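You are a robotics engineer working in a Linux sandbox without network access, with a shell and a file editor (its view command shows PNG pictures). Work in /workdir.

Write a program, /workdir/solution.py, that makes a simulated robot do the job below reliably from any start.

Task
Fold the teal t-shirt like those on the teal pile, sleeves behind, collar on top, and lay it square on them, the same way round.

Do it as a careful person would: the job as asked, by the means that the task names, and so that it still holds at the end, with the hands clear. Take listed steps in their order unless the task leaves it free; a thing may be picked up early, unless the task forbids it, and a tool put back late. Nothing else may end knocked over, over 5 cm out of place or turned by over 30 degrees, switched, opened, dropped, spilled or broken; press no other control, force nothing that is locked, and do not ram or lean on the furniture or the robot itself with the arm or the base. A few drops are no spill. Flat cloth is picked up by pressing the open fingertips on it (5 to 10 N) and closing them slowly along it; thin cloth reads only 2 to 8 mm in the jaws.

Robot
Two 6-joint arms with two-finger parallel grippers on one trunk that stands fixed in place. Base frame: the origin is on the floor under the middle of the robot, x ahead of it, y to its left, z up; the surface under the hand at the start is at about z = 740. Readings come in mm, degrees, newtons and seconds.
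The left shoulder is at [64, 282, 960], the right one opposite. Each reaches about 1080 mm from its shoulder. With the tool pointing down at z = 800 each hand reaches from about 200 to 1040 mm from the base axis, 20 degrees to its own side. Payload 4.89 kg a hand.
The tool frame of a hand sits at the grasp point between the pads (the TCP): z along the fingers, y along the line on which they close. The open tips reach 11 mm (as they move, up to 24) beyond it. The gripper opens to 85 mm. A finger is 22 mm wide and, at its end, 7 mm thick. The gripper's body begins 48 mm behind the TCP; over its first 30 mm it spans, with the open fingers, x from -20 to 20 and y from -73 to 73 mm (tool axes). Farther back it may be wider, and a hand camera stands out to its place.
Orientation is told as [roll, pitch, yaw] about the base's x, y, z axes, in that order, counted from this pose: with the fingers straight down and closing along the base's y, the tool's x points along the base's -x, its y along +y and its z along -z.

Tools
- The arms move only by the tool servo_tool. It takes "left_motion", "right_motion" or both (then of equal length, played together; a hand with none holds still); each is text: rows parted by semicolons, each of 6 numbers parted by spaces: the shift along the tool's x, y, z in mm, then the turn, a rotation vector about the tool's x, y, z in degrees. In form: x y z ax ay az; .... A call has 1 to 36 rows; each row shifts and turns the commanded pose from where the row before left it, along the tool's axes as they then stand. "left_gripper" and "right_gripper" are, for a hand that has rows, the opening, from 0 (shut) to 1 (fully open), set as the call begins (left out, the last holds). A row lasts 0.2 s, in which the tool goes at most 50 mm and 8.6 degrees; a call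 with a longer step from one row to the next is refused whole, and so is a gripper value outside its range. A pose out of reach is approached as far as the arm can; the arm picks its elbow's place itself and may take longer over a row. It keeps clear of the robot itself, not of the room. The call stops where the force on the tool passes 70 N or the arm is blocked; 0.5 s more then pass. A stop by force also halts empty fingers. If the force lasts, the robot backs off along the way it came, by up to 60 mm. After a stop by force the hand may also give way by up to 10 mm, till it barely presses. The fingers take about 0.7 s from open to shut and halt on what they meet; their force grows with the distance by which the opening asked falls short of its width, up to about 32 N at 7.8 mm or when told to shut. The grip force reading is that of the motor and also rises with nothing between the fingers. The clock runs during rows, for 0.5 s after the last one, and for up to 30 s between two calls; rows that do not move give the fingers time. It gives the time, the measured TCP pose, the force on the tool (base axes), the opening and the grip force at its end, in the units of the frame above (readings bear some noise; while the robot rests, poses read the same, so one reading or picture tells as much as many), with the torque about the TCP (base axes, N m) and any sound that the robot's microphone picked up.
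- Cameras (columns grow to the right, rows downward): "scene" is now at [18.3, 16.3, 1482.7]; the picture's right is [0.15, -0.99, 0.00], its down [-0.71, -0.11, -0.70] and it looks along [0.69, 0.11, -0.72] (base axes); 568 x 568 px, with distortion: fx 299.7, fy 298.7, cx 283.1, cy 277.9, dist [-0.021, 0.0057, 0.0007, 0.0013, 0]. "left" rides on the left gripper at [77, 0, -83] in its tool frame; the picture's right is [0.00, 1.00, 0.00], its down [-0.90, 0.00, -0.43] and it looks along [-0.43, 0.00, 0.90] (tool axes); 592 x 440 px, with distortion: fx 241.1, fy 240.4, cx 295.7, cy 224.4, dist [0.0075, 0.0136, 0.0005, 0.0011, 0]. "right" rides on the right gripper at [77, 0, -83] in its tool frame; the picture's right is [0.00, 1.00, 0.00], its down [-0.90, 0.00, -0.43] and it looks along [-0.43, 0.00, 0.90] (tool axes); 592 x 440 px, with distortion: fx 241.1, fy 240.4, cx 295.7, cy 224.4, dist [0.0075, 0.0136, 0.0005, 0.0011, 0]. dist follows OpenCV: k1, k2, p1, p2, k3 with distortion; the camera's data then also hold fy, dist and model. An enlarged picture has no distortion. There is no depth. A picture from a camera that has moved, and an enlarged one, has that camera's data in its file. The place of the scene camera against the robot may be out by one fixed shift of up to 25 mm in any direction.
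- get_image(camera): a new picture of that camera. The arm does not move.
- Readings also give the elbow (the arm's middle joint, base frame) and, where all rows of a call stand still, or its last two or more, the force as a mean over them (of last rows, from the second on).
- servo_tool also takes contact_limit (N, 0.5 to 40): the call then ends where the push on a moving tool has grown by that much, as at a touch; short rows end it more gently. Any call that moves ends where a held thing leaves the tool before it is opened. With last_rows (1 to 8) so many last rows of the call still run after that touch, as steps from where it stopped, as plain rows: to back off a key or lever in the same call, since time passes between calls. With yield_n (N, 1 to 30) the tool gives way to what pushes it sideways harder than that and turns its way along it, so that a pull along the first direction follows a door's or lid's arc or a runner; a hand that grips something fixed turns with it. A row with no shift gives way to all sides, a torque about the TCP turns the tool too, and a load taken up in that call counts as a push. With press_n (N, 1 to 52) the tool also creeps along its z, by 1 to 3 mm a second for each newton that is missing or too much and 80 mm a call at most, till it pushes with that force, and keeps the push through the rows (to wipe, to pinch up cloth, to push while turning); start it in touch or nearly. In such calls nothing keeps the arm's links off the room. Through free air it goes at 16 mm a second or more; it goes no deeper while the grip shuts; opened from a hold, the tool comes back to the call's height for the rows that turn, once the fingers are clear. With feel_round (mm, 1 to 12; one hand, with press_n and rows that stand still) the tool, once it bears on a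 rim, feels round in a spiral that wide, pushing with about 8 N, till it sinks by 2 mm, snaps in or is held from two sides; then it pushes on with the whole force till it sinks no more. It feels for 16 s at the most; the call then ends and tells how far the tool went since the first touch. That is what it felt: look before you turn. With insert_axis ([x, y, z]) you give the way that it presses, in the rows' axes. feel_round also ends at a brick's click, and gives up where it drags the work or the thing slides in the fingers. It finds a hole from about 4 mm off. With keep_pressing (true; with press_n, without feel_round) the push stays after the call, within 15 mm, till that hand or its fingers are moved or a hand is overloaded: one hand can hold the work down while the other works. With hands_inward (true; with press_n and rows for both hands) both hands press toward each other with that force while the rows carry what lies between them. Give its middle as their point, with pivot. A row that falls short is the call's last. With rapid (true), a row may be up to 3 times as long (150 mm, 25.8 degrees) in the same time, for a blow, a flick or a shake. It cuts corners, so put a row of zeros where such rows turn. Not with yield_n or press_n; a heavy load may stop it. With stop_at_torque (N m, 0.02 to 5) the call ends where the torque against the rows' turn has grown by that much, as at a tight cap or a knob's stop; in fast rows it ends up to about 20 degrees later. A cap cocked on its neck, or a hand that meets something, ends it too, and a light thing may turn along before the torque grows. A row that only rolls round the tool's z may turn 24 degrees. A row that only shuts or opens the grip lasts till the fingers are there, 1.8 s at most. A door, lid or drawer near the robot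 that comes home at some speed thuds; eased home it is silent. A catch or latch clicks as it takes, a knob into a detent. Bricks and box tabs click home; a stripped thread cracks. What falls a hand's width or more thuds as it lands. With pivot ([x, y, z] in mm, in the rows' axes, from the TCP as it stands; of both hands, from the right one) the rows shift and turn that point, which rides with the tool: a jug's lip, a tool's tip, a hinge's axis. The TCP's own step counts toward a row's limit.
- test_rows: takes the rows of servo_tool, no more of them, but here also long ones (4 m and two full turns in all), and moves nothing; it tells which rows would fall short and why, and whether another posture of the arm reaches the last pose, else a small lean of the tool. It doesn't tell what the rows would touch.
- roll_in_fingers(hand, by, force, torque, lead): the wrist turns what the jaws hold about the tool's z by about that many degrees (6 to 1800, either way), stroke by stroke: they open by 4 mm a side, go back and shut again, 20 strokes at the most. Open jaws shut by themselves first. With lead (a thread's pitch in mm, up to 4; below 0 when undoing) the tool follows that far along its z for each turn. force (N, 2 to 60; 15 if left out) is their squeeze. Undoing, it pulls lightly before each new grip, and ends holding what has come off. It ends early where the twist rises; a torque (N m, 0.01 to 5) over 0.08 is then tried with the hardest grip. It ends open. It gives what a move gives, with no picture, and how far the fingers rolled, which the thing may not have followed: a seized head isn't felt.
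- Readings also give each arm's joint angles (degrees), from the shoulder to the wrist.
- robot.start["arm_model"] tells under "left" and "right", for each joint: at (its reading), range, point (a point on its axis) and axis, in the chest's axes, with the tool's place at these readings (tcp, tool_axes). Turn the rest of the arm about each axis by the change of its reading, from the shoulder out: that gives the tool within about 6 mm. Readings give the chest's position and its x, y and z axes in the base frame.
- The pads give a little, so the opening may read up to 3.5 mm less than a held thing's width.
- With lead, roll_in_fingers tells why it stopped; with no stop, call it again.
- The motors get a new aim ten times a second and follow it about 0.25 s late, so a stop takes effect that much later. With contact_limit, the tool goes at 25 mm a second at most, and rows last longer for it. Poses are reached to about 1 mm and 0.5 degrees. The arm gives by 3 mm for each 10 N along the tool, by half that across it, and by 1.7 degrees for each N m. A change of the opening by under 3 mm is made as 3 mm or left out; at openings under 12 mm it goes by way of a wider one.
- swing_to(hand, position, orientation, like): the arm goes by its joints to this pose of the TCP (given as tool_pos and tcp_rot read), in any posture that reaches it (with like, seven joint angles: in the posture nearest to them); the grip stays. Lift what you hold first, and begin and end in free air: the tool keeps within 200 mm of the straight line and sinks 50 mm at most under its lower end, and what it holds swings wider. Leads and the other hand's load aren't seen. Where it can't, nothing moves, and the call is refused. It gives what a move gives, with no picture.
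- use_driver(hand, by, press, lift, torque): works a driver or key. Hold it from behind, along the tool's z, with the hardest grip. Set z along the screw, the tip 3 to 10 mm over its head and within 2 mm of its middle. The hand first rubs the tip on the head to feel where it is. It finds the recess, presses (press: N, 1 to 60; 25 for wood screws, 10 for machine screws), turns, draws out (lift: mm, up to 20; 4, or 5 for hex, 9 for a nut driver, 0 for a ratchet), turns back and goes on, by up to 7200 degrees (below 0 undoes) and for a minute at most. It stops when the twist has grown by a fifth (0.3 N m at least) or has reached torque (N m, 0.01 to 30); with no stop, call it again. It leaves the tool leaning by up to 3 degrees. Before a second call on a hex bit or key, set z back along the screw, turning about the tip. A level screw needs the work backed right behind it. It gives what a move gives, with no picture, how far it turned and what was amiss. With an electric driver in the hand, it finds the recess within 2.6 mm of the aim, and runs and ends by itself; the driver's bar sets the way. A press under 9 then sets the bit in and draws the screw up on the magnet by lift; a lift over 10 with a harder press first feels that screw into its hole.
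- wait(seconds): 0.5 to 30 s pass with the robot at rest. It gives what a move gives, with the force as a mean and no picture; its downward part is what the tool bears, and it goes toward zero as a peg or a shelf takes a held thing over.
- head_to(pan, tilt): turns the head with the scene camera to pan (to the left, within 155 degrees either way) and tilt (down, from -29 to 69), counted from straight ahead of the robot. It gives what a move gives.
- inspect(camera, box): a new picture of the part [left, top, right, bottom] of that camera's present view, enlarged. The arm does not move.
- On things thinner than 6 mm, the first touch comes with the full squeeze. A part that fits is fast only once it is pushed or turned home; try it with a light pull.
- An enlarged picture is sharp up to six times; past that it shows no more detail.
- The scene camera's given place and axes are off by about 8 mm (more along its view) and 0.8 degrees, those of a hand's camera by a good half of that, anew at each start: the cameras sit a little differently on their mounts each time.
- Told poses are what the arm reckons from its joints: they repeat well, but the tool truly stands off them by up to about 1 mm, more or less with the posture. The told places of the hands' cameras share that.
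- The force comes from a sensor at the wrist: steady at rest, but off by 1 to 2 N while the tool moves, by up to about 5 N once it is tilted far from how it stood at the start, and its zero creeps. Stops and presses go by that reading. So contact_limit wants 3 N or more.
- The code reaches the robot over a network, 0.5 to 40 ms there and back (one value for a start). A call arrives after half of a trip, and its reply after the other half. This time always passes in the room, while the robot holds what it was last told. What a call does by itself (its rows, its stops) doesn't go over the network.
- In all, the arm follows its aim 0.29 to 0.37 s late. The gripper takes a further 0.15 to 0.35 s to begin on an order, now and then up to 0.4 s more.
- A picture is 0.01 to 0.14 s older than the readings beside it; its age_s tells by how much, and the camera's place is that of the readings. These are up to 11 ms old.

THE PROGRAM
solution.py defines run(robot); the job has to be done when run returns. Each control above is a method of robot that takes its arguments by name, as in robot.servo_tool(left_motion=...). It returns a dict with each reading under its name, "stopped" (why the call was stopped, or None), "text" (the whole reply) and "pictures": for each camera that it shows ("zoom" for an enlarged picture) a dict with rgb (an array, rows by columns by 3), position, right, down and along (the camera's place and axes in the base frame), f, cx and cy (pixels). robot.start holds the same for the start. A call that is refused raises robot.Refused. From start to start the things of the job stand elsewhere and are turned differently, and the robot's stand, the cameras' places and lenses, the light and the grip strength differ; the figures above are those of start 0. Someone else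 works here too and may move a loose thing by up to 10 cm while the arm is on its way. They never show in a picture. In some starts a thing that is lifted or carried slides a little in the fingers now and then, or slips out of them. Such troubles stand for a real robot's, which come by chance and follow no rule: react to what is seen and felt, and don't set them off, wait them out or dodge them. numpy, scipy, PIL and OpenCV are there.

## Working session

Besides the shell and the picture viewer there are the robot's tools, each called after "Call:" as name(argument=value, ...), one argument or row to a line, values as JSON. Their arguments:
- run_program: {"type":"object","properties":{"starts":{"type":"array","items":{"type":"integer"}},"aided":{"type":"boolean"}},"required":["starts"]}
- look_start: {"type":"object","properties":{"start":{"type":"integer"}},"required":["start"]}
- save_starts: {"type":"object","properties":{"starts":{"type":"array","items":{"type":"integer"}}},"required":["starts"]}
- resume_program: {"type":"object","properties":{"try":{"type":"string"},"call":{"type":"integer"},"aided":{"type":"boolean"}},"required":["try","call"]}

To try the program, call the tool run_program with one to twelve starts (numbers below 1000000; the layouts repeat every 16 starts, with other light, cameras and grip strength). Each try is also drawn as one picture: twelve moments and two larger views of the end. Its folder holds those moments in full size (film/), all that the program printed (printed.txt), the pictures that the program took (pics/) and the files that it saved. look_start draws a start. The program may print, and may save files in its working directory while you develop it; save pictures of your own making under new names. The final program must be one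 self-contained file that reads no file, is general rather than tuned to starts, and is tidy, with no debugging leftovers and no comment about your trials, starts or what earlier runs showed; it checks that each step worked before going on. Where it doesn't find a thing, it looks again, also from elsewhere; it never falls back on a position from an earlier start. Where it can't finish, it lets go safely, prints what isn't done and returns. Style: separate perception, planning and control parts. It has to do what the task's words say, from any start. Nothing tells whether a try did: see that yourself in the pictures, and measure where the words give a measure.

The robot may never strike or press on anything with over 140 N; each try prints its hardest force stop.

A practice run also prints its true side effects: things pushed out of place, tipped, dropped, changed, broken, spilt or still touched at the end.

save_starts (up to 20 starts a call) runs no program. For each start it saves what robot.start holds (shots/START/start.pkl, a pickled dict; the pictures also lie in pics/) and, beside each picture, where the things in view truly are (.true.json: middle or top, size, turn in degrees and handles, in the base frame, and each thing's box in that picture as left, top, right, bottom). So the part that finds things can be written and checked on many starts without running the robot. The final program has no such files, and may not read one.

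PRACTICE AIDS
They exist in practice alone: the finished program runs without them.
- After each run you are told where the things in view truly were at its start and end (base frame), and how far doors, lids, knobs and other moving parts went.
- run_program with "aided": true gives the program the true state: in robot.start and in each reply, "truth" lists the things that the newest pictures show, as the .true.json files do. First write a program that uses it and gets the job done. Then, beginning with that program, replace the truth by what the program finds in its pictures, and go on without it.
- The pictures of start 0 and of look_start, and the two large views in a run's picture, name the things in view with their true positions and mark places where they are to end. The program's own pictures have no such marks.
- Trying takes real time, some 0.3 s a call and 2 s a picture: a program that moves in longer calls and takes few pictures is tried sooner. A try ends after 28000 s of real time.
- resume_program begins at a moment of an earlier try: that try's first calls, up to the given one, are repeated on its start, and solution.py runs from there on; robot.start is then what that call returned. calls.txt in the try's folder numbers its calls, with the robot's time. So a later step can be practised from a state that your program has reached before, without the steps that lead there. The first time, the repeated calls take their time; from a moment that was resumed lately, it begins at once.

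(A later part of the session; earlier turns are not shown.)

```bash
cd /workdir; tail -c +29001 src/e_planning.py; cat src/g_job.py
```

```text
ormal + slant)
        depth = (pile.width if abs(wrap(normal - pile.angle, 180)) > 45 else pile.length) / 2 + 11
        contact = pile.centre - way * depth / np.cos(np.radians(slant))
        end = contact + way * (shift @ way)
        tips = at_height([contact - 35 * way, end, end - 25 * way], bench.z)
        for hand in sorted(HANDS, key=lambda h: norm(contact - bench.arms[h].base)):
            arm = bench.arms[hand]
            outward, azimuth = np.sign(heading(normal) @ (contact - arm.base)), arm.azimuth(contact)
            for tilt, yaw in itertools.product((lean, 0, 15 * outward, 30 * outward), (normal + 180, normal)):
                poses = tip_pose(tips, azimuth + wrap(yaw - azimuth), tilt * heading(normal), bench.z + 5, FULL_OPENING)
                poses = np.vstack([raised(poses[0], 130), poses, raised(poses[2], 130)])
                if shift @ way > 10 and bench.margin({hand: poses}).min() > 0:
                    return hand, [(step, {hand: pose}) for step, pose in zip((FAST, LAY, SLOW, SLOW, CARRY), poses)]
    return None


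# ----------------------------------------------------------------------------------------
# Looking round
# ----------------------------------------------------------------------------------------

ROOM_LOW, ROOM_HIGH = (100, -1100), (1350, 1200)
PACKET_HEIGHT = 20.0


class Scout:
    """Takes the pictures and touches that tell where things are, and keeps the bench up to date."""

    def __init__(self, body):
        self.body = body
        self.bench = None

    def survey(self):
        body, z = self.body, NOMINAL_TABLE_Z
        body.follow([(FAST, LOOKOUT)], dict.fromkeys(HANDS, 0.0))
        view, patches = self.search(z, lambda view: blobs(view.cloth(), 30000))
        self.bench = bench = Bench(body.arms, *find_table(view, view.grid[patches[0]].mean(0)), z)
        self.calibrate(view)
        bench.pile_top = bench.z + 40
        _, bench.pile = self.search(bench.pile_top, lambda view: self.pile_near(view.camera, likely_piles(view), 0.8))
        self.feel_pile()
        self.check_pile()
        body.look_at([*bench.middle(), bench.z])
        bench.low, bench.high = find_table(PlaneView.level(body.picture(), ROOM_LOW, ROOM_HIGH, bench.z), bench.middle())

    def search(self, z, finder):
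        """Turn the head over the table till the finder finds something in a view."""
        for pan in (0, -30, 30, -55, 55):
            self.body.look_at([*(self.body.eye[:2] + 740 * heading(pan)), z])
            view = PlaneView.level(self.body.picture(), ROOM_LOW, ROOM_HIGH, z)
            found = finder(view)
            if found:
                return view, found
        raise Trouble("the shirts aren't to be seen")

    def calibrate(self, view):
        """Mend the scene camera's place by watching the fingertips, and feel the table's height."""
        body, bench, sightings, heights = self.body, self.bench, [], []
        for poses in plan_sightings(bench, view):
            if len(sightings) >= 6:
                break
            with contextlib.suppress(Trouble):
                body.hover(poses, 180, 0.0)
                body.follow([(CARRY, poses), STILL])
                body.look_at(np.mean([pose[:3] for pose in poses.values()], axis=0))
                wide = body.picture()
                for hand in poses:
                    camera = body.close_up(wide, tip_of(body.pose(hand))[None], 45)
                    found = find_fingertip(camera, body.pose(hand))
                    sightings += [(camera.picture, *found)] if found else []
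                if not heights:
                    hand, pose = next(iter(poses.items()))
                    body.follow([(LAY, {hand: tip_pose(tip_of(pose) - [0, 0, 20], pose[3], (0, 0), bench.z)}), STILL])
                    heights.append(body.touch(hand))
            body.withdraw(bench.z)
        body.mending = fit_mending(sightings)
        bench.z = heights[0] if heights else bench.z

    def feel_pile(self):
        body, bench = self.body, self.bench
        hand = min(HANDS, key=lambda h: norm(bench.pile.centre - body.arms[h].base))
        arm, tip = body.arms[hand], np.append(bench.pile.centre, bench.pile_top + 30)
        poses = {hand: arm.pose_at(tip, arm.azimuth(tip), bench.z)}
        with contextlib.suppress(Trouble):
            body.hover(poses, HOVER, 0.0)
            body.follow([(LAY, poses), STILL])
            bench.pile_top = body.touch(hand)
        body.withdraw(bench.z)

    def close_view(self, wide, places, z):
        camera = self.body.close_up(wide, at_height(hull_of(places), z), 14)
        return PlaneView.level(camera, places.min(0) - 200, places.max(0) + 200, z)

    def pile_near(self, wide, places, least_fit, load=0.0):
        """The pile, with a load this high on it, that fits best at one of these places; or None."""
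        top = self.bench.pile_top + load
        found = [find_pile(self.close_view(wide, place + 290 * heading(np.arange(0, 360, 30)), top), place, self.bench.z + 2, top)
                 for place in places]
        return max((pair for pair in found if pair and pair[1] > least_fit), key=lambda pair: pair[1], default=[None])[0]

    def check_pile(self, load=0.0):
        """Look whether the pile is still where it was, and follow it if it has moved."""
        bench = self.bench
        self.body.look_at([*bench.pile.centre, bench.z])
        wide = self.body.picture()
        pile = self.pile_near(wide, [bench.pile.centre], 0.55 if load else 0.85, load)
        if pile is None and not load:
            pile = self.pile_near(wide, [bench.pile.centre], 0.6)
            pile = pile if pile and norm(pile.centre - bench.pile.centre) > 15 else None
        if pile and abs(wrap(pile.angle - bench.pile.angle)) < 45:
            bench.pile = Rect(pile.centre, pile.angle, *((bench.pile.length, bench.pile.width) if load else (pile.length, pile.width)))

    def shirt(self, load=0.0):
        """The cloth on the table, or None if there is none beside the pile and a load this high on it."""
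        body, bench, z = self.body, self.bench, self.bench.z + LAYER

        def finder(view):
            pile = view.inside(box_shadow(view.camera, bench.pile, bench.z, bench.pile_top + load, z, 12))
            return Patch.largest(view, pile | (bench.on_table(view.grid) < -150))

        def look_at(place):
            body.look_at([*place, z])
            return finder(PlaneView.level(body.picture(), bench.low - 160, bench.high + 60, z))

        patch = look_at(bench.middle()) or look_at(bench.pile.centre) or look_at([bench.middle()[0], bench.high[1]])
        if patch is None:
            return None
        if (grown(patch.mask, 10) & ~patch.view.seen).any():
            patch = look_at(patch.centre) or patch
        return finder(self.close_view(patch.view.camera, patch.outline, z)) or patch

    def hanging(self, hold):
        bench = self.bench
        corners = np.vstack([at_height(bench.pile.corners(15), z) for z in (bench.z, bench.pile_top)])
        patch = hanging_patch(self.body.picture(), hold.station[:3], hold.station[3], corners)
        if patch is None:
            raise Trouble("no cloth hangs from the hands")
        return patch

    def from_above(self):
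        """The top of the pile as a hand's camera sees it from straight above."""
        body, bench = self.body, self.bench
        plan = plan_look_down(bench, bench.pile.centre)
        if plan is None:
            raise Trouble("no way to look down on the pile")
        hand, pose = plan
        body.hover({hand: pose}, 0, FULL_OPENING)
        body.follow([STILL], hands=[hand])
        z, rim = bench.pile_top + PACKET_HEIGHT / 2, bench.pile.corners(90)
        view = PlaneView.level(body.close_up(body.picture(hand), at_height(rim, z), 0, hand), rim.min(0), rim.max(0), z)
        body.withdraw(bench.z)
        return view


# ----------------------------------------------------------------------------------------
# The job
# ----------------------------------------------------------------------------------------

MOST_STEPS = 45
FOLD_TENSION = 5.0
STRIP_TOLERANCE = 30.0


class Job:
    """Look, take the step that the shirt's state calls for, and look again."""

    def __init__(self, robot):
        self.body = Body(robot)
        self.scout = Scout(self.body)
        self.pile_home = None
        self.folded, self.length = [], np.inf
        self.on_pile = False
        self.moves = []

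    @property
    def bench(self):
        return self.scout.bench

    # Parts of moves

    def forget_folds(self):
        self.folded, self.length = [], np.inf

    def take(self, move, poses):
        self.moves.append(move)
        self.body.hover(poses, HOVER, PINCH_OPENING)
        self.body.pinch(poses)

    def carry(self, legs, stretch=0.0):
        self.body.carry(legs and Hold(self.body.holding(), stretch).path(self.bench, legs, 3 * LEAST_MARGIN))

    def lay(self, legs, stretch=0.0):
        self.carry(legs, stretch)
        self.body.let_go()
        self.body.withdraw(self.bench.z)

    def hang_and_lay(self):
        """Let the held cloth hang out, and lay it down where the next step can get at it."""
        body = self.body
        self.carry(plan_showing(self.bench, Hold(body.holding())))
        self.on_pile = False
        if len(body.holding()) == 2:
            body.stretch(min(150.0, max(820 - Hold(body.holding()).span, 10) / 2), 3.5)
        else:
            body.follow([STILL] * 2, hands=body.holding())
        hold = Hold(body.holding(), -14)
        self.lay(plan_spreading_lay(self.bench, hold, self.scout.hanging(hold)), -14)

    def fold_along(self, move, poses, legs):
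        """Take a fold line by its ends, pull it taut and lay it down by these legs."""
        self.take(move, poses)
        self.body.carry([(SLOW, {hand: raised(pose, 25) for hand, pose in self.body.holding().items()}), STILL])
        self.body.stretch(STRETCH, FOLD_TENSION)
        self.lay(legs)

    def slide_pile(self, goal, lean, load=0.0):
        """Push the pile to a place, looking after each push."""
        bench = self.bench
        for _ in range(4):
            plan = norm(goal - bench.pile.centre) > 20 and plan_push(bench, goal, lean)
            if not plan:
                return
            hand, path = plan
            self.body.hover(path[0][1], 0, FULL_OPENING)
            self.body.follow(path[1:])
            way = (path[2][1][hand] - path[1][1][hand])[:2]
            bench.pile.centre = bench.pile.centre + way - 35 * unit(way)
            self.body.withdraw(bench.z)
            self.scout.check_pile(load)

    # Moves; each tells whether it could be made

    def spread(self, fit):
        """One move toward a shirt that lies flat and face up."""
        bench, patch, recent = self.bench, fit.patch, self.moves[-4:]
        plan = None
        if fit.share > 0.45 and patch.area > 180000:
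            plan = plan_edge(bench, fit, {move: 6000 * recent.count(move) for move in recent})
        stuck = recent[-3:] == ["apex"] * 3 or recent[-1:] in ([], ["trouble"], ["packet"]) and patch.area < 150000
        if plan is None and not stuck:
            by_ends = recent[-1:] == ["one corner"]
            plan = "ends" if by_ends else "apex", plan_two_corners(bench, patch, by_ends)
        if plan is None or plan[1] is None:
            plan = "one corner", plan_one_corner(bench, patch, bench.z + 2 * LAYER, recent.count("trouble"))
        if plan[1] is None:
            raise Trouble("no part of the shirt is within reach")
        self.lift_and_lay(*plan)

    def lift_and_lay(self, move, poses):
        self.forget_folds()
        self.body.look_at([*self.bench.middle(), self.bench.z + 280])
        self.take(move, poses)
        self.hang_and_lay()

    def take_off_pile(self):
        bench = self.bench
        along, across = [(0.25, 0), (0, 0.3), (0, -0.3), (-0.3, 0)][self.moves[-8:].count("trouble") % 4]
        grasp = bench.pile.place([along * bench.pile.length, across * bench.pile.width]), bench.pile.angle
        hands = sorted(HANDS, key=lambda hand: norm(grasp[0] - bench.arms[hand].base))
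        poses = next(filter(None, (plan_pinches(bench, {hand: grasp}, bench.pile_top + 2 * LAYER, 90) for hand in hands)), None)
        if poses is None:
            raise Trouble("the top of the pile is out of reach")
        self.lift_and_lay("one corner", poses)

    def fold_first_side(self, fit):
        """Lift the shirt by one fold line and lay it on that flap. Another flap falls open in doing so."""
        bench, plans = self.bench, []
        half, goal = bench.pile.width / 2, plan_pile_goal(bench)
        for side in (1, -1):
            if side in self.folded:
                line, error = fit.line_inside_fold(side, 10), fit.fold_offset(side) - 8 - half
            elif fit.covers(SLEEVE * [1, side]) and max(fit.misfit_near(end, 60) for end in fold_line_ends(side * half)) < 14:
                line, error = fit.line_at(side * (half + CREST)), 0.0
            else:
                continue
            poses = plan_fold_pinches(bench, fit.patch, line)
            plan = poses and plan_first_fold(bench, poses, fit, side, goal)
            plans += [(plan[0] + 20 * error ** 2, plan[1], side, poses)] if plan else []
        if plans:
            _, legs, side, poses = min(plans, key=lambda plan: plan[0])
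            self.fold_along("first side", poses, legs)
            self.folded = [side]
        return bool(plans)

    def fold_second_side(self, fit):
        """Tuck the other side under, if the first fold lies where it should."""
        bench, first = self.bench, self.folded[0]
        if abs(fit.fold_offset(first) - bench.pile.width / 2) > STRIP_TOLERANCE:
            return False
        poses = plan_fold_pinches(bench, fit.patch, second_fold_line(fit, -first, bench.pile.width))
        legs = poses and plan_tuck(bench, poses, fit)
        if legs:
            self.fold_along("second side", poses, legs)
            self.folded = [1, -1]
        return bool(legs)

    def fold_across(self, fit):
        """Fold the hem under. That is done in laying the shirt on the pile, if there is room to get at the pile."""
        bench, strip = self.bench, Strip(fit)
        if max(strip.flaws(bench.pile.width).values()) > STRIP_TOLERANCE:
            return False
        goal = plan_pile_goal(bench)
        if goal.depth(fit.patch.outline).max() < -20 and self.stack(strip, bench.pile.length + CROSS_CREST):
            return True
        if self.moves[-1] == "packet":
            return False
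        length = bench.pile.length + CROSS_CREST + 14
        poses = plan_pinches(bench, cross_grasps(strip, length), bench.z + 2 * LAYER, 30, bench.pile.angle + 90)
        lift = poses and plan_strip_lift(bench, Hold(poses, 10), heading(strip.frame.angle), [])
        legs = lift and plan_packet(bench, Hold(poses, 10), lift, goal)
        if legs:
            self.take("packet", poses)
            self.lay(legs, 10)
            self.length = length
        return bool(legs)

    def stack(self, strip, length):
        """Lift the strip this far below its collar and lay it on the pile, which is first brought within reach."""
        body, bench = self.body, self.bench
        if self.pile_home is None:
            self.pile_home = bench.pile.centre.copy()
        self.slide_pile(plan_pile_goal(bench).centre, 0)
        grasps = cross_grasps(strip, min(length, -strip.low[0] - 16))
        poses = plan_pinches(bench, grasps, bench.z + 2 * LAYER, 30, bench.pile.angle + 90)
        lift = poses and plan_strip_lift(bench, Hold(poses, 10), heading(strip.frame.angle), stacking_legs(bench, bench.pile))
        if not lift:
            return False
        body.look_at([*bench.pile.centre, bench.z])
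        self.take("stack", poses)
        self.forget_folds()
        self.on_pile = True
        self.carry(lift, 10)
        self.scout.check_pile()
        self.lay(stacking_legs(bench, bench.pile))
        return True

    def stacked_well(self):
        view = self.scout.from_above()
        return True

    def step(self):
        """Look at the shirt and do what comes next. Tells whether it now lies on the pile as it should."""
        if not self.on_pile:
            self.scout.check_pile()
        patch = self.scout.shirt(3 * PACKET_HEIGHT if self.on_pile else 0.0)
        if patch is None or self.on_pile and patch.area < 20000:
            self.take_off_pile()
            return False
        fit = ShirtFit(patch, self.folded, self.bench.pile.width, self.length)
        folds = ([self.fold_first_side], [self.fold_second_side], [self.fold_across, self.fold_first_side])[len(self.folded)]
        if not (fit.face_up and fit.share > 0.55 and any(fold(fit) for fold in folds[:1 if self.length < np.inf else 2])):
            self.spread(fit)
        return self.moves[-1] == "stack" and self.stacked_well()

    def recover(self):
        """Put down whatever is still held and clear the view."""
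        body, bench = self.body, self.bench
        self.moves.append("trouble")
        held = body.holding()
        if held and max(pose[2] for pose in held.values()) > bench.z + 120:
            self.forget_folds()
            hand = min(held, key=lambda h: norm(bench.middle() - body.arms[h].base))
            other = HANDS[1 - HANDS.index(hand)]
            with contextlib.suppress(Trouble):
                body.let_go([other])
                body.follow(plan_withdrawal(body.arms, {other: body.pose(other)}, bench.z) + [(FAST, {other: ASIDE[other]})])
                self.hang_and_lay()
                self.moves.append("one corner")
            with contextlib.suppress(Trouble):
                if hand in body.holding():
                    body.follow([(CARRY, {hand: body.arms[hand].pose_at(np.append(bench.middle(), bench.z + 60), 0, bench.z)})])
        with contextlib.suppress(Trouble):
            body.let_go()
        body.withdraw(bench.z)

    def run(self):
        self.scout.survey()
        for _ in range(MOST_STEPS):
            try:
                if self.step():
                    self.slide_pile(self.pile_home, 20, PACKET_HEIGHT)
                    return
            except Trouble:
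                self.recover()


def run(robot):
    Job(robot).run()
```

```bash
cd /workdir; cat dev/trail.py dev/view.py dev/build.py dev/mocksol.py dev/trymock.py dev/rec.py dev/replay.py dev/load.py; cat dev/mock.py
```

```text
import sys as _sys; _sys.path.insert(0,'/workdir/dev')
import rec as _rec, traceback as _tb, time as _time
LIMIT=3000
def variant(no): pass
def run(robot):
    R=_rec.Rec(robot,LIMIT); no=_rec.startno(); variant(no); job=Job(R); body=job.body
    def wrap_(obj,name,after=None,before=None):
        f=getattr(obj,name)
        def g(*a,**k):
            if before: before(*a,**k)
            r=f(*a,**k)
            if after: after(r,*a,**k)
            return r
        setattr(obj,name,g)
    def snap(tag):
        pts=np.array([tip_of(body.pose(h)) for h in HANDS if body.opening(h)<50 and (body.opening(h)>0.8)] or [[600,0,740]])
        pts=np.vstack([pts,np.c_[pts[:,:2],np.full(len(pts),740.)]])
        cam=body.close_up(body.picture(),pts,95); R.note('snap',what=tag+' '+(job.moves or [''])[-1],picture=cam.picture,n=R.n)
    def seen(patch):
        R.note('seen',picture=patch.view.camera.picture,low=patch.view.low,shape=patch.mask.shape,mask=np.packbits(patch.mask),mending=body.mending,
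               bench={k:(v.__dict__ if k=='pile' else v) for k,v in job.bench.__dict__.items() if k!='arms'},n=R.n,moves=list(job.moves),truth=R.truth)
    wrap_(job,'see_shirt',lambda r,*a,**k:seen(r))
    wrap_(job,'find_pile',lambda r,*a,**k:_rec.log('PILE',np.round(job.bench.pile.centre),np.round([job.bench.pile.angle,job.bench.pile.length,job.bench.pile.width,job.bench.pile_top,job.bench.z],1)))
    wrap_(job,'take',before=lambda poses,*a,**k:(_rec.log('MOVE',job.moves[-1]),R.note('take',poses=poses,move=job.moves[-1])))
    wrap_(job,'recover',before=lambda *a,**k:_rec.log('TROUBLE',_sys.exc_info()[1]))
    wrap_(body,'let_go',before=lambda *a,**k:snap('down') if body.holding() else None)
    wrap_(body,'stretch',lambda r,*a,**k:snap('taut'))
    carry=body.carry
    def carry_split(path,*a,**k):
        cut=[i for i,leg in enumerate(path) if not leg[1]]
        if cut and cut[-1]<len(path)-1 and job.moves[-1] in ('first side','second side','stack','cross'):
            carry(path[:cut[0]],*a,**k); snap('hang'); rest=path[cut[-1]+1:]
            if job.moves[-1]=='stack': carry(rest[:len(rest)//2],*a,**k); snap('half'); rest=rest[len(rest)//2:]
            carry(rest,*a,**k)
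        else: carry(path,*a,**k)
    body.carry=carry_split
    init=ShirtFit.__init__
    def init2(s,patch,*a,**k):
        t=_time.process_time(); init(s,patch,*a,**k); _rec.log('FIT share %.2f up %d area %d %s cpu %.1f'%(s.share,s.face_up,patch.area/1000,np.round(s.params,2).tolist(),_time.process_time()-t)); R.note('fit',outline=s.place(s.points),share=s.share,up=s.face_up,params=s.params)
    ShirtFit.__init__=init2
    def final():
        p=job.bench.pile; body.look_at([*p.centre,760]); cam=body.close_up(body.picture(),at_height(p.corners(70),780),5); R.note('final',picture=cam.picture,pile=p.__dict__,mending=body.mending,truth=R.truth)
        for back in (0,60,120):
            pose=body.arms['right'].pose_at([*(p.centre-[back,0]),1080],0,740)
            if pose is not None:
                body.follow([(FAST,{'right':pose}),STILL],{'right':85}); R.note('final',picture=R.get_image(camera='right')['pictures']['right'],pile=p.__dict__,mending=None,truth=R.truth); body.follow([(FAST,LOOKOUT)]); break
    wrap_(job,'stack',lambda r,*a,**k:final() if r else None)
    try: job.run()
    except _rec.TimeUp: _rec.log('TIME UP')
    except Exception: _rec.log(_tb.format_exc())
    _rec.log('MOVES',job.moves)
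# view.py run_dir out [kinds] [first:last] : sheet of what the program saw and did
import sys; sys.path.insert(0,'/workdir/dev')
import rec,load,numpy as np,cv2
S=load.load()
def frames(d,kinds=('seen','snap','final'),size=300,gain=1.25):
    R=rec.read(d); out=[]; last=None; n=0
    for name,k,r in R:
        if name=='note:seen':
            b=k['bench']; cam=S.Camera(k['picture'],k['mending']); m=np.unpackbits(k['mask'])[:np.prod(k['shape'])].reshape(k['shape'])
            c=k['low']+2*np.array([(a.min()+a.max())/2 for a in np.nonzero(m)]); v=S.PlaneView.level(cam,c-470,c+470,b['z']+3); im=load.show(v,gain)
            o=cv2.findContours(m,cv2.RETR_EXTERNAL,cv2.CHAIN_APPROX_NONE)[0][0][:,0,::-1]*2+k['low']
            load.poly(im,v,[b['low'],[b['low'][0],b['high'][1]],b['high'],[b['high'][0],b['low'][1]]],(255,128,0))
            last=[im,v,'#%d'%k['n'],False]
            if 'seen' in kinds: out.append(last)
        elif name=='note:fit' and last and not last[3]:
            load.poly(last[0],last[1],k['outline'],(0,255,255) if k['up'] else (255,0,255)); last[2]+=' %.2f'%k['share']
        elif name=='note:take' and last:
            for h,p in k['poses'].items():
                t=S.tip_of(p)[:2]; a=S.axes_of(p)[:2,1]*20; load.poly(last[0],last[1],[t-a,t+a],(0,0,255) if h=='left' else (0,160,255),th=4)
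            last[2]+=' '+k['move']; last[3]=True
        elif name[5:] in ('snap','final') and name[5:] in kinds:
            out.append([np.clip(k['picture']['rgb'][...,::-1]*gain,0,255).astype('u1'),None,'#%s %s'%(k.get('n',''),k.get('what','final'))])
    ims=[]
    for o in out:
        f=size/max(o[0].shape[:2]); im=cv2.resize(o[0],None,fx=f,fy=f,interpolation=cv2.INTER_AREA)
        cv2.rectangle(im,(0,0),(8*len(o[2]),14),(0,0,0),-1); cv2.putText(im,o[2],(2,11),0,0.42,(255,255,255),1); ims.append(im)
    return ims
if __name__=='__main__':
    a=sys.argv; kinds=a[2].split(',') if len(a)>2 else ('seen','snap','final'); size=int(a[4]) if len(a)>4 else 260; ims=[]
    for d in a[1].split(','):
        f=frames('/workdir/runs/'+d,kinds,size); ims+=eval('f[%s]'%a[3]) if len(a)>3 else f
    cv2.imwrite('/tmp/o.png',load.tile(ims,1820//size)); print(len(ims))
import sys; sys.path.insert(0,'/workdir/dev')
from load import source
t=source().rstrip('\n')+'\n'
if len(sys.argv)>1: t+='\n'+open(sys.argv[1]).read()
open('/workdir/solution.py','w').write(t); compile(t,'s','exec'); print(len(t.splitlines()),'lines')
import sys,os; sys.path.insert(0,'/workdir/dev')
import load,mock
S=load.load(open('/workdir/solution.py').read()); no=int(sys.argv[1]); d=f'/tmp/m_start{no}'; os.system(f'rm -rf {d}; mkdir {d}'); os.chdir(d)
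M=mock.Mock(S,no); S.run(M); print(M.result(),M.warn[:3]); os.system("grep -v '^#' log.txt | cut -c1-170")
import sys,time,traceback,os; sys.path.insert(0,'/workdir/dev')
import numpy as np,cv2,load,mock
S=load.load(); np.set_printoptions(precision=0,suppress=True); L=[]
def spy(name,show):
    f=getattr(S,name)
    def g(*a,**k):
        t=time.process_time(); r=f(*a,**k); t=time.process_time()-t; m=show(r,*a)
        if m: L.append(m+(' (%.1fs)'%t if t>0.9 else ''))
        return r
    setattr(S,name,g)
spy('plan_first_fold',lambda r,*a:'F1 %s'%(r and '%.0f %s'%(r[0],r[1][-1][1][[0,1,3]])))
spy('plan_packet',lambda r,*a:'packet %s'%(r and r[-1][1][[0,1,3]]))
spy('plan_pile_goal',lambda r,*a:'goal %s'%r.centre if not any('goal' in l for l in L) else None)
spy('plan_tuck',lambda r,*a:None if r else 'NO TUCK')
spy('plan_strip_lift',lambda r,*a:None if r else 'NO LIFT')
spy('plan_pinches',lambda r,b,g,*a:None if r or len(g)<2 else 'nopinch %s'%np.ravel([v[0] for v in g.values()]))
spy('plan_edge',lambda r,*a:'edge %s'%(r and r[0]))
spy('plan_spreading_lay',lambda r,*a:'lay %s'%(r and r[-1][1][[0,1,3]]))
spy('plan_showing',lambda r,*a:None if r else 'NO SHOW')
fl=S.Strip.flaws
def flaws(s,w): r=fl(s,w); L.append('flaws %s'%np.array(list(r.values()))); return r
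S.Strip.flaws=flaws
fo=S.ShirtFit.fold_offset
def fo2(s,side): r=fo(s,side); L.append('offset %.0f share %.2f'%(r,s.share)); return r
S.ShirtFit.fold_offset=fo2
for no in map(int,sys.argv[2:]):
    flat=None; L.clear()
    if sys.argv[1]!='heap':
        near,left,pl=mock.LAY[no%16]; flat=np.array([near+300,min(left-380,pl+480),float(sys.argv[1])])
    M=mock.Mock(S,no,flat); job=S.Job(M); t=time.time(); S.MOST_STEPS=int(os.environ.get('N',10)); S.STRIP_TOLERANCE=160
    rec=job.recover
    def recover(*a):
        L.append('TROUBLE %s %s'%(job.moves[-1:],sys.exc_info()[1])); rec(*a)
    job.recover=recover
    try: job.run()
    except KeyboardInterrupt: pass
    except Exception: traceback.print_exc()
    print(no,mock.LAY[no%16][0],job.moves,'clock %.0f real %.0f'%(M.clock,time.time()-t),M.result(),M.warn[:2],len(M.warn),'\n    ','; '.join(L),flush=True)
    M.snap(); F=M.film; F=[F[i] for i in np.unique(np.linspace(0,len(F)-1,48).astype(int))]
    cv2.imwrite(f'/tmp/mock{no}.png',load.tile(F,6))
"""recording proxy for development runs"""
import os,time,pickle,builtins,traceback,numpy as np
def startno():
    try: return int(os.getcwd().split('start')[-1].split('_')[0])
    except ValueError: return int(os.environ.get('START',0))
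def log(*a):
    with open('log.txt','a') as f: builtins.print(*a,file=f)
class TimeUp(BaseException): pass
class Rec:
    def __init__(s,robot,limit=1e9):
        s._r=robot; s.start=robot.start; s.Refused=robot.Refused; s.t0=time.time(); s.n=0; s.limit=limit
        s.truth=robot.start.get('truth'); s.f=open('rec.pkl','wb'); pickle.dump(('start',{},dict(robot.start)),s.f); s.clock=robot.start.get('clock')
    def note(s,tag,**k): pickle.dump(('note:'+tag,k,None),s.f); s.f.flush()
    def __getattr__(s,name):
        def call(**k):
            if time.time()-s.t0>s.limit: raise TimeUp()
            t=time.time()
            try: r=getattr(s._r,name)(**k)
            except s.Refused as e:
                log('REFUSED',name,e); pickle.dump((name,k,{'refused':str(e)}),s.f); raise
            s.n+=1; pickle.dump((name,k,dict(r)),s.f); s.f.flush()
            if r.get('truth'): s.truth=r['truth']
            s.clock=r.get('clock',s.clock)
            m='#%d %s %.0f/%.0f t=%s'%(s.n,name[:5],time.time()-t,time.time()-s.t0,r.get('clock',''))
            if name=='servo_tool':
                m+=' '+','.join(o for o in k if not o.startswith(('left','right','rapid')))
                for h in('left','right'):
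                    if h+'_motion' in k: m+=' |%s%s%s F%s w%.1f g%.0f'%(h[0].upper(),np.round(r[h+'_tool_pos']).astype(int).tolist(),np.round(r[h+'_tcp_rot']).astype(int).tolist(),np.round(r.get(h+'_mean force',r[h+'_contact_force']),1).tolist(),r[h+'_gripper_width'],r[h+'_finger_force'])
                m=m.replace(', ',',')
            if r.get('stopped'): m+=' STOP '+r['stopped'][:90]
            log(m); return r
        return call
def read(d):
    out=[]
    with open(d+'/rec.pkl','rb') as f:
        while 1:
            try: out.append(pickle.load(f))
            except (EOFError,pickle.UnpicklingError): return out
# replay recorded looks through the current perception+planning (no motion)
import sys,glob,time; sys.path.insert(0,'/workdir/dev')
import rec,load,numpy as np,cv2
S=load.load(); np.set_printoptions(precision=0,suppress=True)
def bench_of(k,arms): b=dict(k['bench']); b['pile']=S.Rect(**b['pile']); return S.Bench(arms,**b)
def patch_of(k):
    cam=S.Camera(k['picture'],k['mending']); m=np.unpackbits(k['mask'])[:np.prod(k['shape'])].reshape(k['shape'])>0
    v=S.PlaneView.level(cam,k['low'],k['low']+2*np.array(k['shape'])-1,k['bench']['z']+3); return S.Patch(v,m)
def arms_of(R): st=R[0][2]; return {h:S.Arm(h,st['arm_model'][h],np.array(st['chest position'])) for h in S.HANDS}
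import glob,types,sys,pickle,numpy as np,cv2
def source(): return ''.join(open(f).read() for f in sorted(glob.glob('/workdir/src/*.py')))
def load(text=None):
    m=types.ModuleType('S'); sys.modules['S']=m; text=text or source()
    import linecache; linecache.cache['<S>']=(len(text),None,text.splitlines(True),'<S>')
    exec(compile(text,'<S>','exec'),m.__dict__); return m
def show(view,gain=1.0): return np.ascontiguousarray(np.clip(view.colour*gain*view.seen[...,None],0,255).astype('u1')[::-1,::-1,::-1])
def pix(view,pts):
    c=(np.asarray(pts,float)-view.low)/2.0; H,W=view.seen.shape
    return np.stack([W-1-c[...,1],H-1-c[...,0]],-1)
def poly(im,view,pts,col,closed=True,th=1): cv2.polylines(im,[np.round(pix(view,pts)*4).astype('i4')],closed,col,th,cv2.LINE_AA,2)
def dot(im,view,p,col,r=4): cv2.circle(im,tuple(int(v) for v in pix(view,p)),r,col,-1)
def tile(ims,cols,size=None):
    if size: ims=[cv2.resize(i,None,fx=size/i.shape[1],fy=size/i.shape[1],interpolation=cv2.INTER_AREA) for i in ims]
    H=max(i.shape[0] for i in ims); W=max(i.shape[1] for i in ims)
    S=np.zeros((H*((len(ims)+cols-1)//cols),W*cols,3),np.uint8)
    for i,im in enumerate(ims): S[i//cols*H:i//cols*H+im.shape[0],i%cols*W:i%cols*W+im.shape[1]]=im
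    return S
"""crude offline robot: perfect kinematics, one-sheet PBD cloth without self collision, flat-shaded pictures"""
import pickle,json,numpy as np,cv2,time
from scipy.spatial.transform import Rotation
LAY={0:(280,700,-340),1:(245,770,-270),2:(435,600,-420),3:(385,490,-420),4:(405,530,-350),5:(490,510,-380),6:(405,590,-280),7:(385,690,-330),8:(445,660,-400),9:(195,890,0),10:(200,1030,120),11:(410,620,-380),12:(275,620,-360),13:(450,470,-420),14:(240,850,-190),15:(295,690,-240)}
class Refused(Exception): pass
class Cloth:
    def __init__(s,S,h=24.):
        out=np.vstack([S.HALF_SHIRT,S.HALF_SHIRT[:0:-1]*[1,-1]]).astype('f4')
        from scipy.spatial import Delaunay
        b=[]
        for a,c in zip(out,np.roll(out,-1,0)):
            n=max(1,int(round(np.linalg.norm(c-a)/h))); b+=[a+(c-a)*i/n for i in range(n)]
        g=[(x,y+(i%2)*h/2) for i,x in enumerate(np.arange(-700,0,h*.87)) for y in np.arange(-400,400,h)]
        g=[p for p in g if cv2.pointPolygonTest(out,(float(p[0]),float(p[1])),True)>h*.55]
        s.rest=np.vstack([b,g]).astype(float); T=Delaunay(s.rest).simplices
        T=np.array([t for t in T if cv2.pointPolygonTest(out,tuple(float(v) for v in s.rest[t].mean(0)),True)>1]); s.T=T
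        E={}
        for t in T:
            for i in range(3): E.setdefault(tuple(sorted((t[i],t[(i+1)%3]))),[]).append(t[(i+2)%3])
        s.E=np.array(list(E)); s.B=np.array([v for v in E.values() if len(v)==2])
        import scipy.sparse as sp, scipy.sparse.linalg as sl
        s.n=n=len(s.rest); s.all=np.vstack([s.E,s.B]); m=len(s.all)
        s.D=sp.csr_matrix((np.r_[np.ones(m),-np.ones(m)],(np.r_[np.arange(m),np.arange(m)],np.r_[s.all[:,0],s.all[:,1]])),shape=(m,n))
        s.w=np.r_[np.full(len(s.E),40.),np.full(len(s.B),0.5)]; s.L=np.linalg.norm(s.D@s.rest,axis=1)
        s.A=(sp.eye(n)+s.D.T@sp.diags(s.w)@s.D).tocsc(); s.Dw=(s.D.T@sp.diags(s.w)).tocsr(); s.key=None
        c=s.rest[T].mean(1); s.orange=(np.abs(c[:,0]+163)<22)&(np.abs(c[:,1])<24); s.white=(np.abs(c[:,0]+240)<16)&(np.abs(c[:,1])<45)
        s.up=np.sign(np.cross(np.c_[s.rest[T[:,1]]-s.rest[T[:,0]],np.zeros(len(T))],np.c_[s.rest[T[:,2]]-s.rest[T[:,0]],np.zeros(len(T))])[:,2])
    def step(s,pins,ground,dt=0.02):
        import scipy.sparse as sp, scipy.sparse.linalg as sl
        key=tuple(sorted(pins))
        if key!=s.key:
            d=np.zeros(s.n); d[list(key)]=500; s.pd=d; s.lu=sl.splu((s.A+sp.diags(d)).tocsc()); s.key=key
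        tgt=np.zeros((s.n,3))
        for i,p in pins.items(): tgt[i]=p*500
        y=s.x+s.v*dt*0.93+[0,0,-9810*dt*dt]; x=y.copy(); lam=np.zeros((s.n,3)); g=ground(s.x)
        for it in range(9):
            d=s.D@x; d*=(s.L/np.maximum(np.linalg.norm(d,axis=1),1e-6))[:,None]
            x=s.lu.solve(y+lam+s.Dw@d+tgt)
            lam[:,2]=np.maximum(lam[:,2]+g-x[:,2],0)
            t=lam[:,:2]-(x-s.x)[:,:2]; nt=np.linalg.norm(t,axis=1); lam[:,:2]=t*np.minimum(1,0.7*lam[:,2]/np.maximum(nt,1e-9))[:,None]
        x[:,2]=np.maximum(x[:,2],g); s.v=(x-s.x)/dt; s.x=x
class Mock:
    Refused=Refused
    def __init__(s,S,no,flat=None):
        s.S=S; st=pickle.load(open(f'/workdir/shots/{no}/start.pkl','rb')); s.start=st; s.r=dict(st); s.r['pictures']={}
        tr=json.load(open(f'/workdir/shots/{no}/pics/000_scene.true.json'))['things']
        if not any(t['name'].startswith('folded') for t in tr):
            import glob
            for f in glob.glob(f'/workdir/shots/{no%16}/pics/*.true.json')+glob.glob(f'/workdir/shots/{no%16+16}/pics/*.true.json'): tr+=json.load(open(f))['things']
        P=[t for t in tr if t['name'].startswith('folded')]; near,left,pl=LAY[no%16]
        s.pile=S.Rect(np.array(P[0]['centre'][:2],float),P[0]['yaw']+90,364,281) if P else S.Rect(np.array([near+335.,pl-160]),0,364,281)
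        s.pile.angle=S.wrap(s.pile.angle,180); s.home=s.pile.centre.copy()
        s.low=np.array([near,left-1500.]); s.high=np.array([near+750.,left])
        s.eye=np.array(st['pictures']['scene']['position']); s.head=list(st['head pan, tilt']); s.clock=0.
        ch=np.array(st['chest position']); s.arms={h:S.Arm(h,st['arm_model'][h],ch) for h in S.HANDS}
        s.p={h:np.array(st[h+'_tool_pos'],float) for h in S.HANDS}
        s.ax={h:Rotation.from_euler('xyz',st[h+'_tcp_rot'],degrees=True).as_matrix()@S.FINGERS_DOWN for h in S.HANDS}
        s.w={h:85. for h in S.HANDS}; s.held={h:{} for h in S.HANDS}; s.yaw={h:0. for h in S.HANDS}
        s.c=c=Cloth(S); heap=np.array([t for t in tr if t['name']=='teal t-shirt'][0]['centre'][:2]); rng=np.random.default_rng(no)
        if flat is not None: c.x=S.at_height(S.turned(c.rest-S.SHIRT_MIDDLE,flat[2])+flat[:2],742)
        else:
            q=S.turned(c.rest-S.SHIRT_MIDDLE,rng.uniform(0,360))
            for k in range(3):
                n=S.heading(rng.uniform(0,360)); d=q@n-np.percentile(q@n,62); q=q-2*np.maximum(d,0)[:,None]*n
            c.x=S.at_height(q-q.mean(0)+heap,745)+rng.normal(0,.5,(c.n,3))
        c.v=np.zeros_like(c.x); s.awake=True; s.film=[]; s.tick(0.4); s.warn=[]
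    def ground(s,x):
        g=np.where(np.minimum(x[:,:2]-s.low,s.high-x[:,:2]).min(1)>0,742.,0.)
        g=np.where((s.pile.depth(x[:,:2])>0)&(x[:,2]>765),778.,g)
        return np.where(x[:,2]<g-25,0,g)
    def tip(s,h): return s.p[h]+s.S.tip_reach(s.w[h])*s.ax[h][:,2]
    def tick(s,t):
        for _ in range(int(round(t/0.02))):
            pins={i:s.tip(h)+s.ax[h]@o for h in s.held for i,o in s.held[h].items()}
            if pins or s.awake:
                s.c.step(pins,s.ground); s.awake=bool(pins) or np.abs(s.c.v).max()>30
            s.clock+=0.02
    def reply(s,stopped=None,force=None,**k):
        r=dict(s.r,stopped=stopped,clock=round(s.clock,1),**k); r['head pan, tilt']=list(s.head)
        for h in s.p:
            r[h+'_tool_pos']=s.p[h].tolist(); r[h+'_tcp_rot']=Rotation.from_matrix(s.ax[h]@s.S.FINGERS_DOWN).as_euler('xyz',degrees=True).tolist()
            r[h+'_gripper_width']=4. if s.held[h] else s.w[h]; r[h+'_contact_force']=[0,0,(force or {}).get(h,0)]
        return r
    def surface(s,p): return 776 if s.pile.depth(p[:2])>0 else 740
    def servo_tool(s,rapid=False,contact_limit=None,press_n=None,**k):
        S=s.S; rows={h:np.array([[float(v) for v in r.split()] for r in k[h+'_motion'].split(';')]) for h in S.HANDS if h+'_motion' in k}
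        assert len({len(r) for r in rows.values()})==1 and all(len(r)<=36 for r in rows.values())
        for h,r in rows.items():
            m=3 if rapid else 1
            if np.linalg.norm(r[:,:3],axis=1).max()>50*m or np.linalg.norm(r[:,3:],axis=1).max()>8.6*m: raise Refused('row too long')
            if rapid and press_n: raise Refused('rapid press')
        for h in S.HANDS:
            if h+'_gripper' in k:
                assert h in rows; w=k[h+'_gripper']*85
                if w<1 and s.w[h]>1:
                    s.w[h]=0; t=s.tip(h); d=np.linalg.norm(s.c.x-t,axis=1); s.tick(0.8)
                    s.held[h]={i:s.ax[h].T@(s.c.x[i]-t)*0.6 for i in np.flatnonzero(d<21)}
                elif w>=1: s.awake|=bool(s.held[h]); s.held[h]={}
                s.w[h]=w
        for j in range(len(next(iter(rows.values())))):
            p0={h:(s.p[h].copy(),s.ax[h].copy()) for h in rows}
            for f in np.arange(1,11)/10:
                for h,r in rows.items():
                    s.p[h]=p0[h][0]+p0[h][1]@r[j,:3]*f; s.ax[h]=p0[h][1]@Rotation.from_rotvec(r[j,3:]*f,degrees=True).as_matrix()
                    t=s.tip(h)
                    if contact_limit and t[2]<=s.surface(t): return s.reply('touch')
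                    if s.w[h]>60 and t[2]<760:
                        for e in (-1,1):
                            q=t[:2]+e*46*s.ax[h][:2,1]; d=s.pile.depth(q)+11
                            if d>0:
                                v=S.unit((p0[h][1]@r[j,:3])[:2])
                                for _ in range(40):
                                    if s.pile.depth(q)+11>0: s.pile.centre=s.pile.centre+v; s.c.x[s.c.x[:,2]>770,:2]+=v
                    elif t[2]<s.surface(t)-6: s.warn.append(f'{h} rams {t.round()}'); return s.reply('force')
                if contact_limit and all(s.held.values()):
                    a,b=(list(s.held[h]) for h in S.HANDS)
                    if np.linalg.norm(s.tip('left')-s.tip('right'))>np.linalg.norm(s.c.rest[a][:,None]-s.c.rest[b],axis=2).min()+18: return s.reply('taut')
                s.tick(0.02)
            for h in rows:
                s.yaw[h]=S.pose_of(s.p[h],s.ax[h],s.yaw[h])[3]
            P={h:S.pose_of(s.p[h],s.ax[h],s.yaw[h]) for h in S.HANDS}; m=S.Bench(s.arms,s.low,s.high,740).margin(P)
            if m<-10: s.warn.append(f't={s.clock:.0f} margin {m:.0f} {[p.round().astype(int).tolist() for p in P.values()]}')
            L,R=(s.p[h] for h in S.HANDS)
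            if (s.awake or min(L[2],R[2])<800) and j%3==2: s.snap()
        s.tick(0.5)
        return s.reply(force={h:7 for h in rows if s.tip(h)[2]<s.surface(s.tip(h))+12})
    def snap(s):
        pic=s.cam([0,45],np.array([-200,0,1700.]),420); im=s.render(pic,True); cv2.putText(im,'%.0f'%s.clock,(5,40),0,1.4,(255,255,0),3); s.film.append(cv2.resize(im[130:480,:,::-1],None,fx=.45,fy=.45,interpolation=cv2.INTER_AREA)); cv2.putText(s.film[-1],'%.0f'%s.clock,(3,14),0,.5,(0,255,255),1)
    def head_to(s,pan,tilt): s.head=[pan,tilt]; s.tick(1); return s.reply()
    def cam(s,head,eye,f=300):
        p,t=np.radians(head); al=np.array([np.cos(p)*np.cos(t),np.sin(p)*np.cos(t),-np.sin(t)]); r=np.array([np.sin(p),-np.cos(p),0])
        return dict(position=eye,right=r,down=np.cross(al,r),along=al,f=f,cx=283.5,cy=283.5,rgb=np.zeros((568,568,3),'u1'))
    def render(s,pic,hands=False):
        S=s.S; cam=S.Camera(pic); im=np.full((568,568,3),120,'u1')
        def fill(pts,col):
            p=(np.asarray(pts,float)-cam.position)@cam.axes; uv=cam.middle+cam.focal*p[:,:2]/np.maximum(p[:,2:],30)
            cv2.fillPoly(im,[np.round(uv*8).astype('i4')],col,cv2.LINE_8,3)
        fill(S.at_height([s.low,[s.low[0],s.high[1]],s.high,[s.high[0],s.low[1]]],740),(200,200,200))
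        C=s.pile.corners()
        for i in range(4): fill([[*C[i],740],[*C[i-1],740],[*C[i-1],776],[*C[i],776]],(25,70,72))
        fill(S.at_height(C,776),(30,90,92))
        fill(S.at_height(S.Rect(s.pile.place([6,0]),s.pile.angle,40,44).corners(),776),(200,140,50)); fill(S.at_height(S.Rect(s.pile.place([-60,0]),s.pile.angle,12,80).corners(),776),(180,185,185))
        c=s.c; X=c.x[c.T]; n=np.cross(X[:,1]-X[:,0],X[:,2]-X[:,0])*c.up[:,None]; n/=np.linalg.norm(n,axis=1,keepdims=True)+1e-9
        front=(n*(cam.position-X.mean(1))).sum(1)>0
        for i in np.argsort(X[:,:,2].mean(1)+12*front):
            col=(200,140,50) if front[i] and c.orange[i] else (180,185,185) if front[i] and c.white[i] else np.array((34,100,102) if front[i] else (28,85,87))*(0.75+.25*abs(n[i,2]))
            fill(X[i],tuple(float(v) for v in col))
        if hands:
            for h,col in zip(S.HANDS,((255,0,0),(0,0,255))):
                t=s.tip(h); uv=cam.project(np.array([t,t-200*s.ax[h][:,2]])).astype(int); cv2.line(im,tuple(uv[0]),tuple(uv[1]),col,4)
        return im
    def get_image(s,camera):
        pic=s.view(camera); pic['rgb']=s.render(pic); return {'stopped':None,'pictures':{camera:pic}}
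    def view(s,camera):
        if camera=='scene': return s.cam(s.head,s.eye)
        A=s.ax[camera]; return dict(s.cam(s.head,s.p[camera]+A@[77,0,-83]),right=A@[0,1,0],down=A@[-.902,0,-.431],along=A@[-.431,0,.902])
    def inspect(s,camera,box):
        pic=s.view(camera); l,t,r,b=box; assert r>l and b>t; k=568/max(r-l,b-t)
        pic.update(f=300*k,cx=(283.5-l+.5)*k-.5,cy=(283.5-t+.5)*k-.5); pic['rgb']=s.render(pic)[:int((b-t)*k),:int((r-l)*k)]
        return {'stopped':None,'pictures':{'zoom':pic}}
    def result(s):
        q=s.pile.local(s.c.x[:,:2]); neck=q[np.argmin(np.linalg.norm(s.c.rest-[-15,0],axis=1))]
        return 'x %.0f..%.0f y %.0f..%.0f neck %s pile moved %.0f'%(q[:,0].min(),q[:,0].max(),q[:,1].min(),q[:,1].max(),neck.round(),np.linalg.norm(s.pile.centre-s.home))
```

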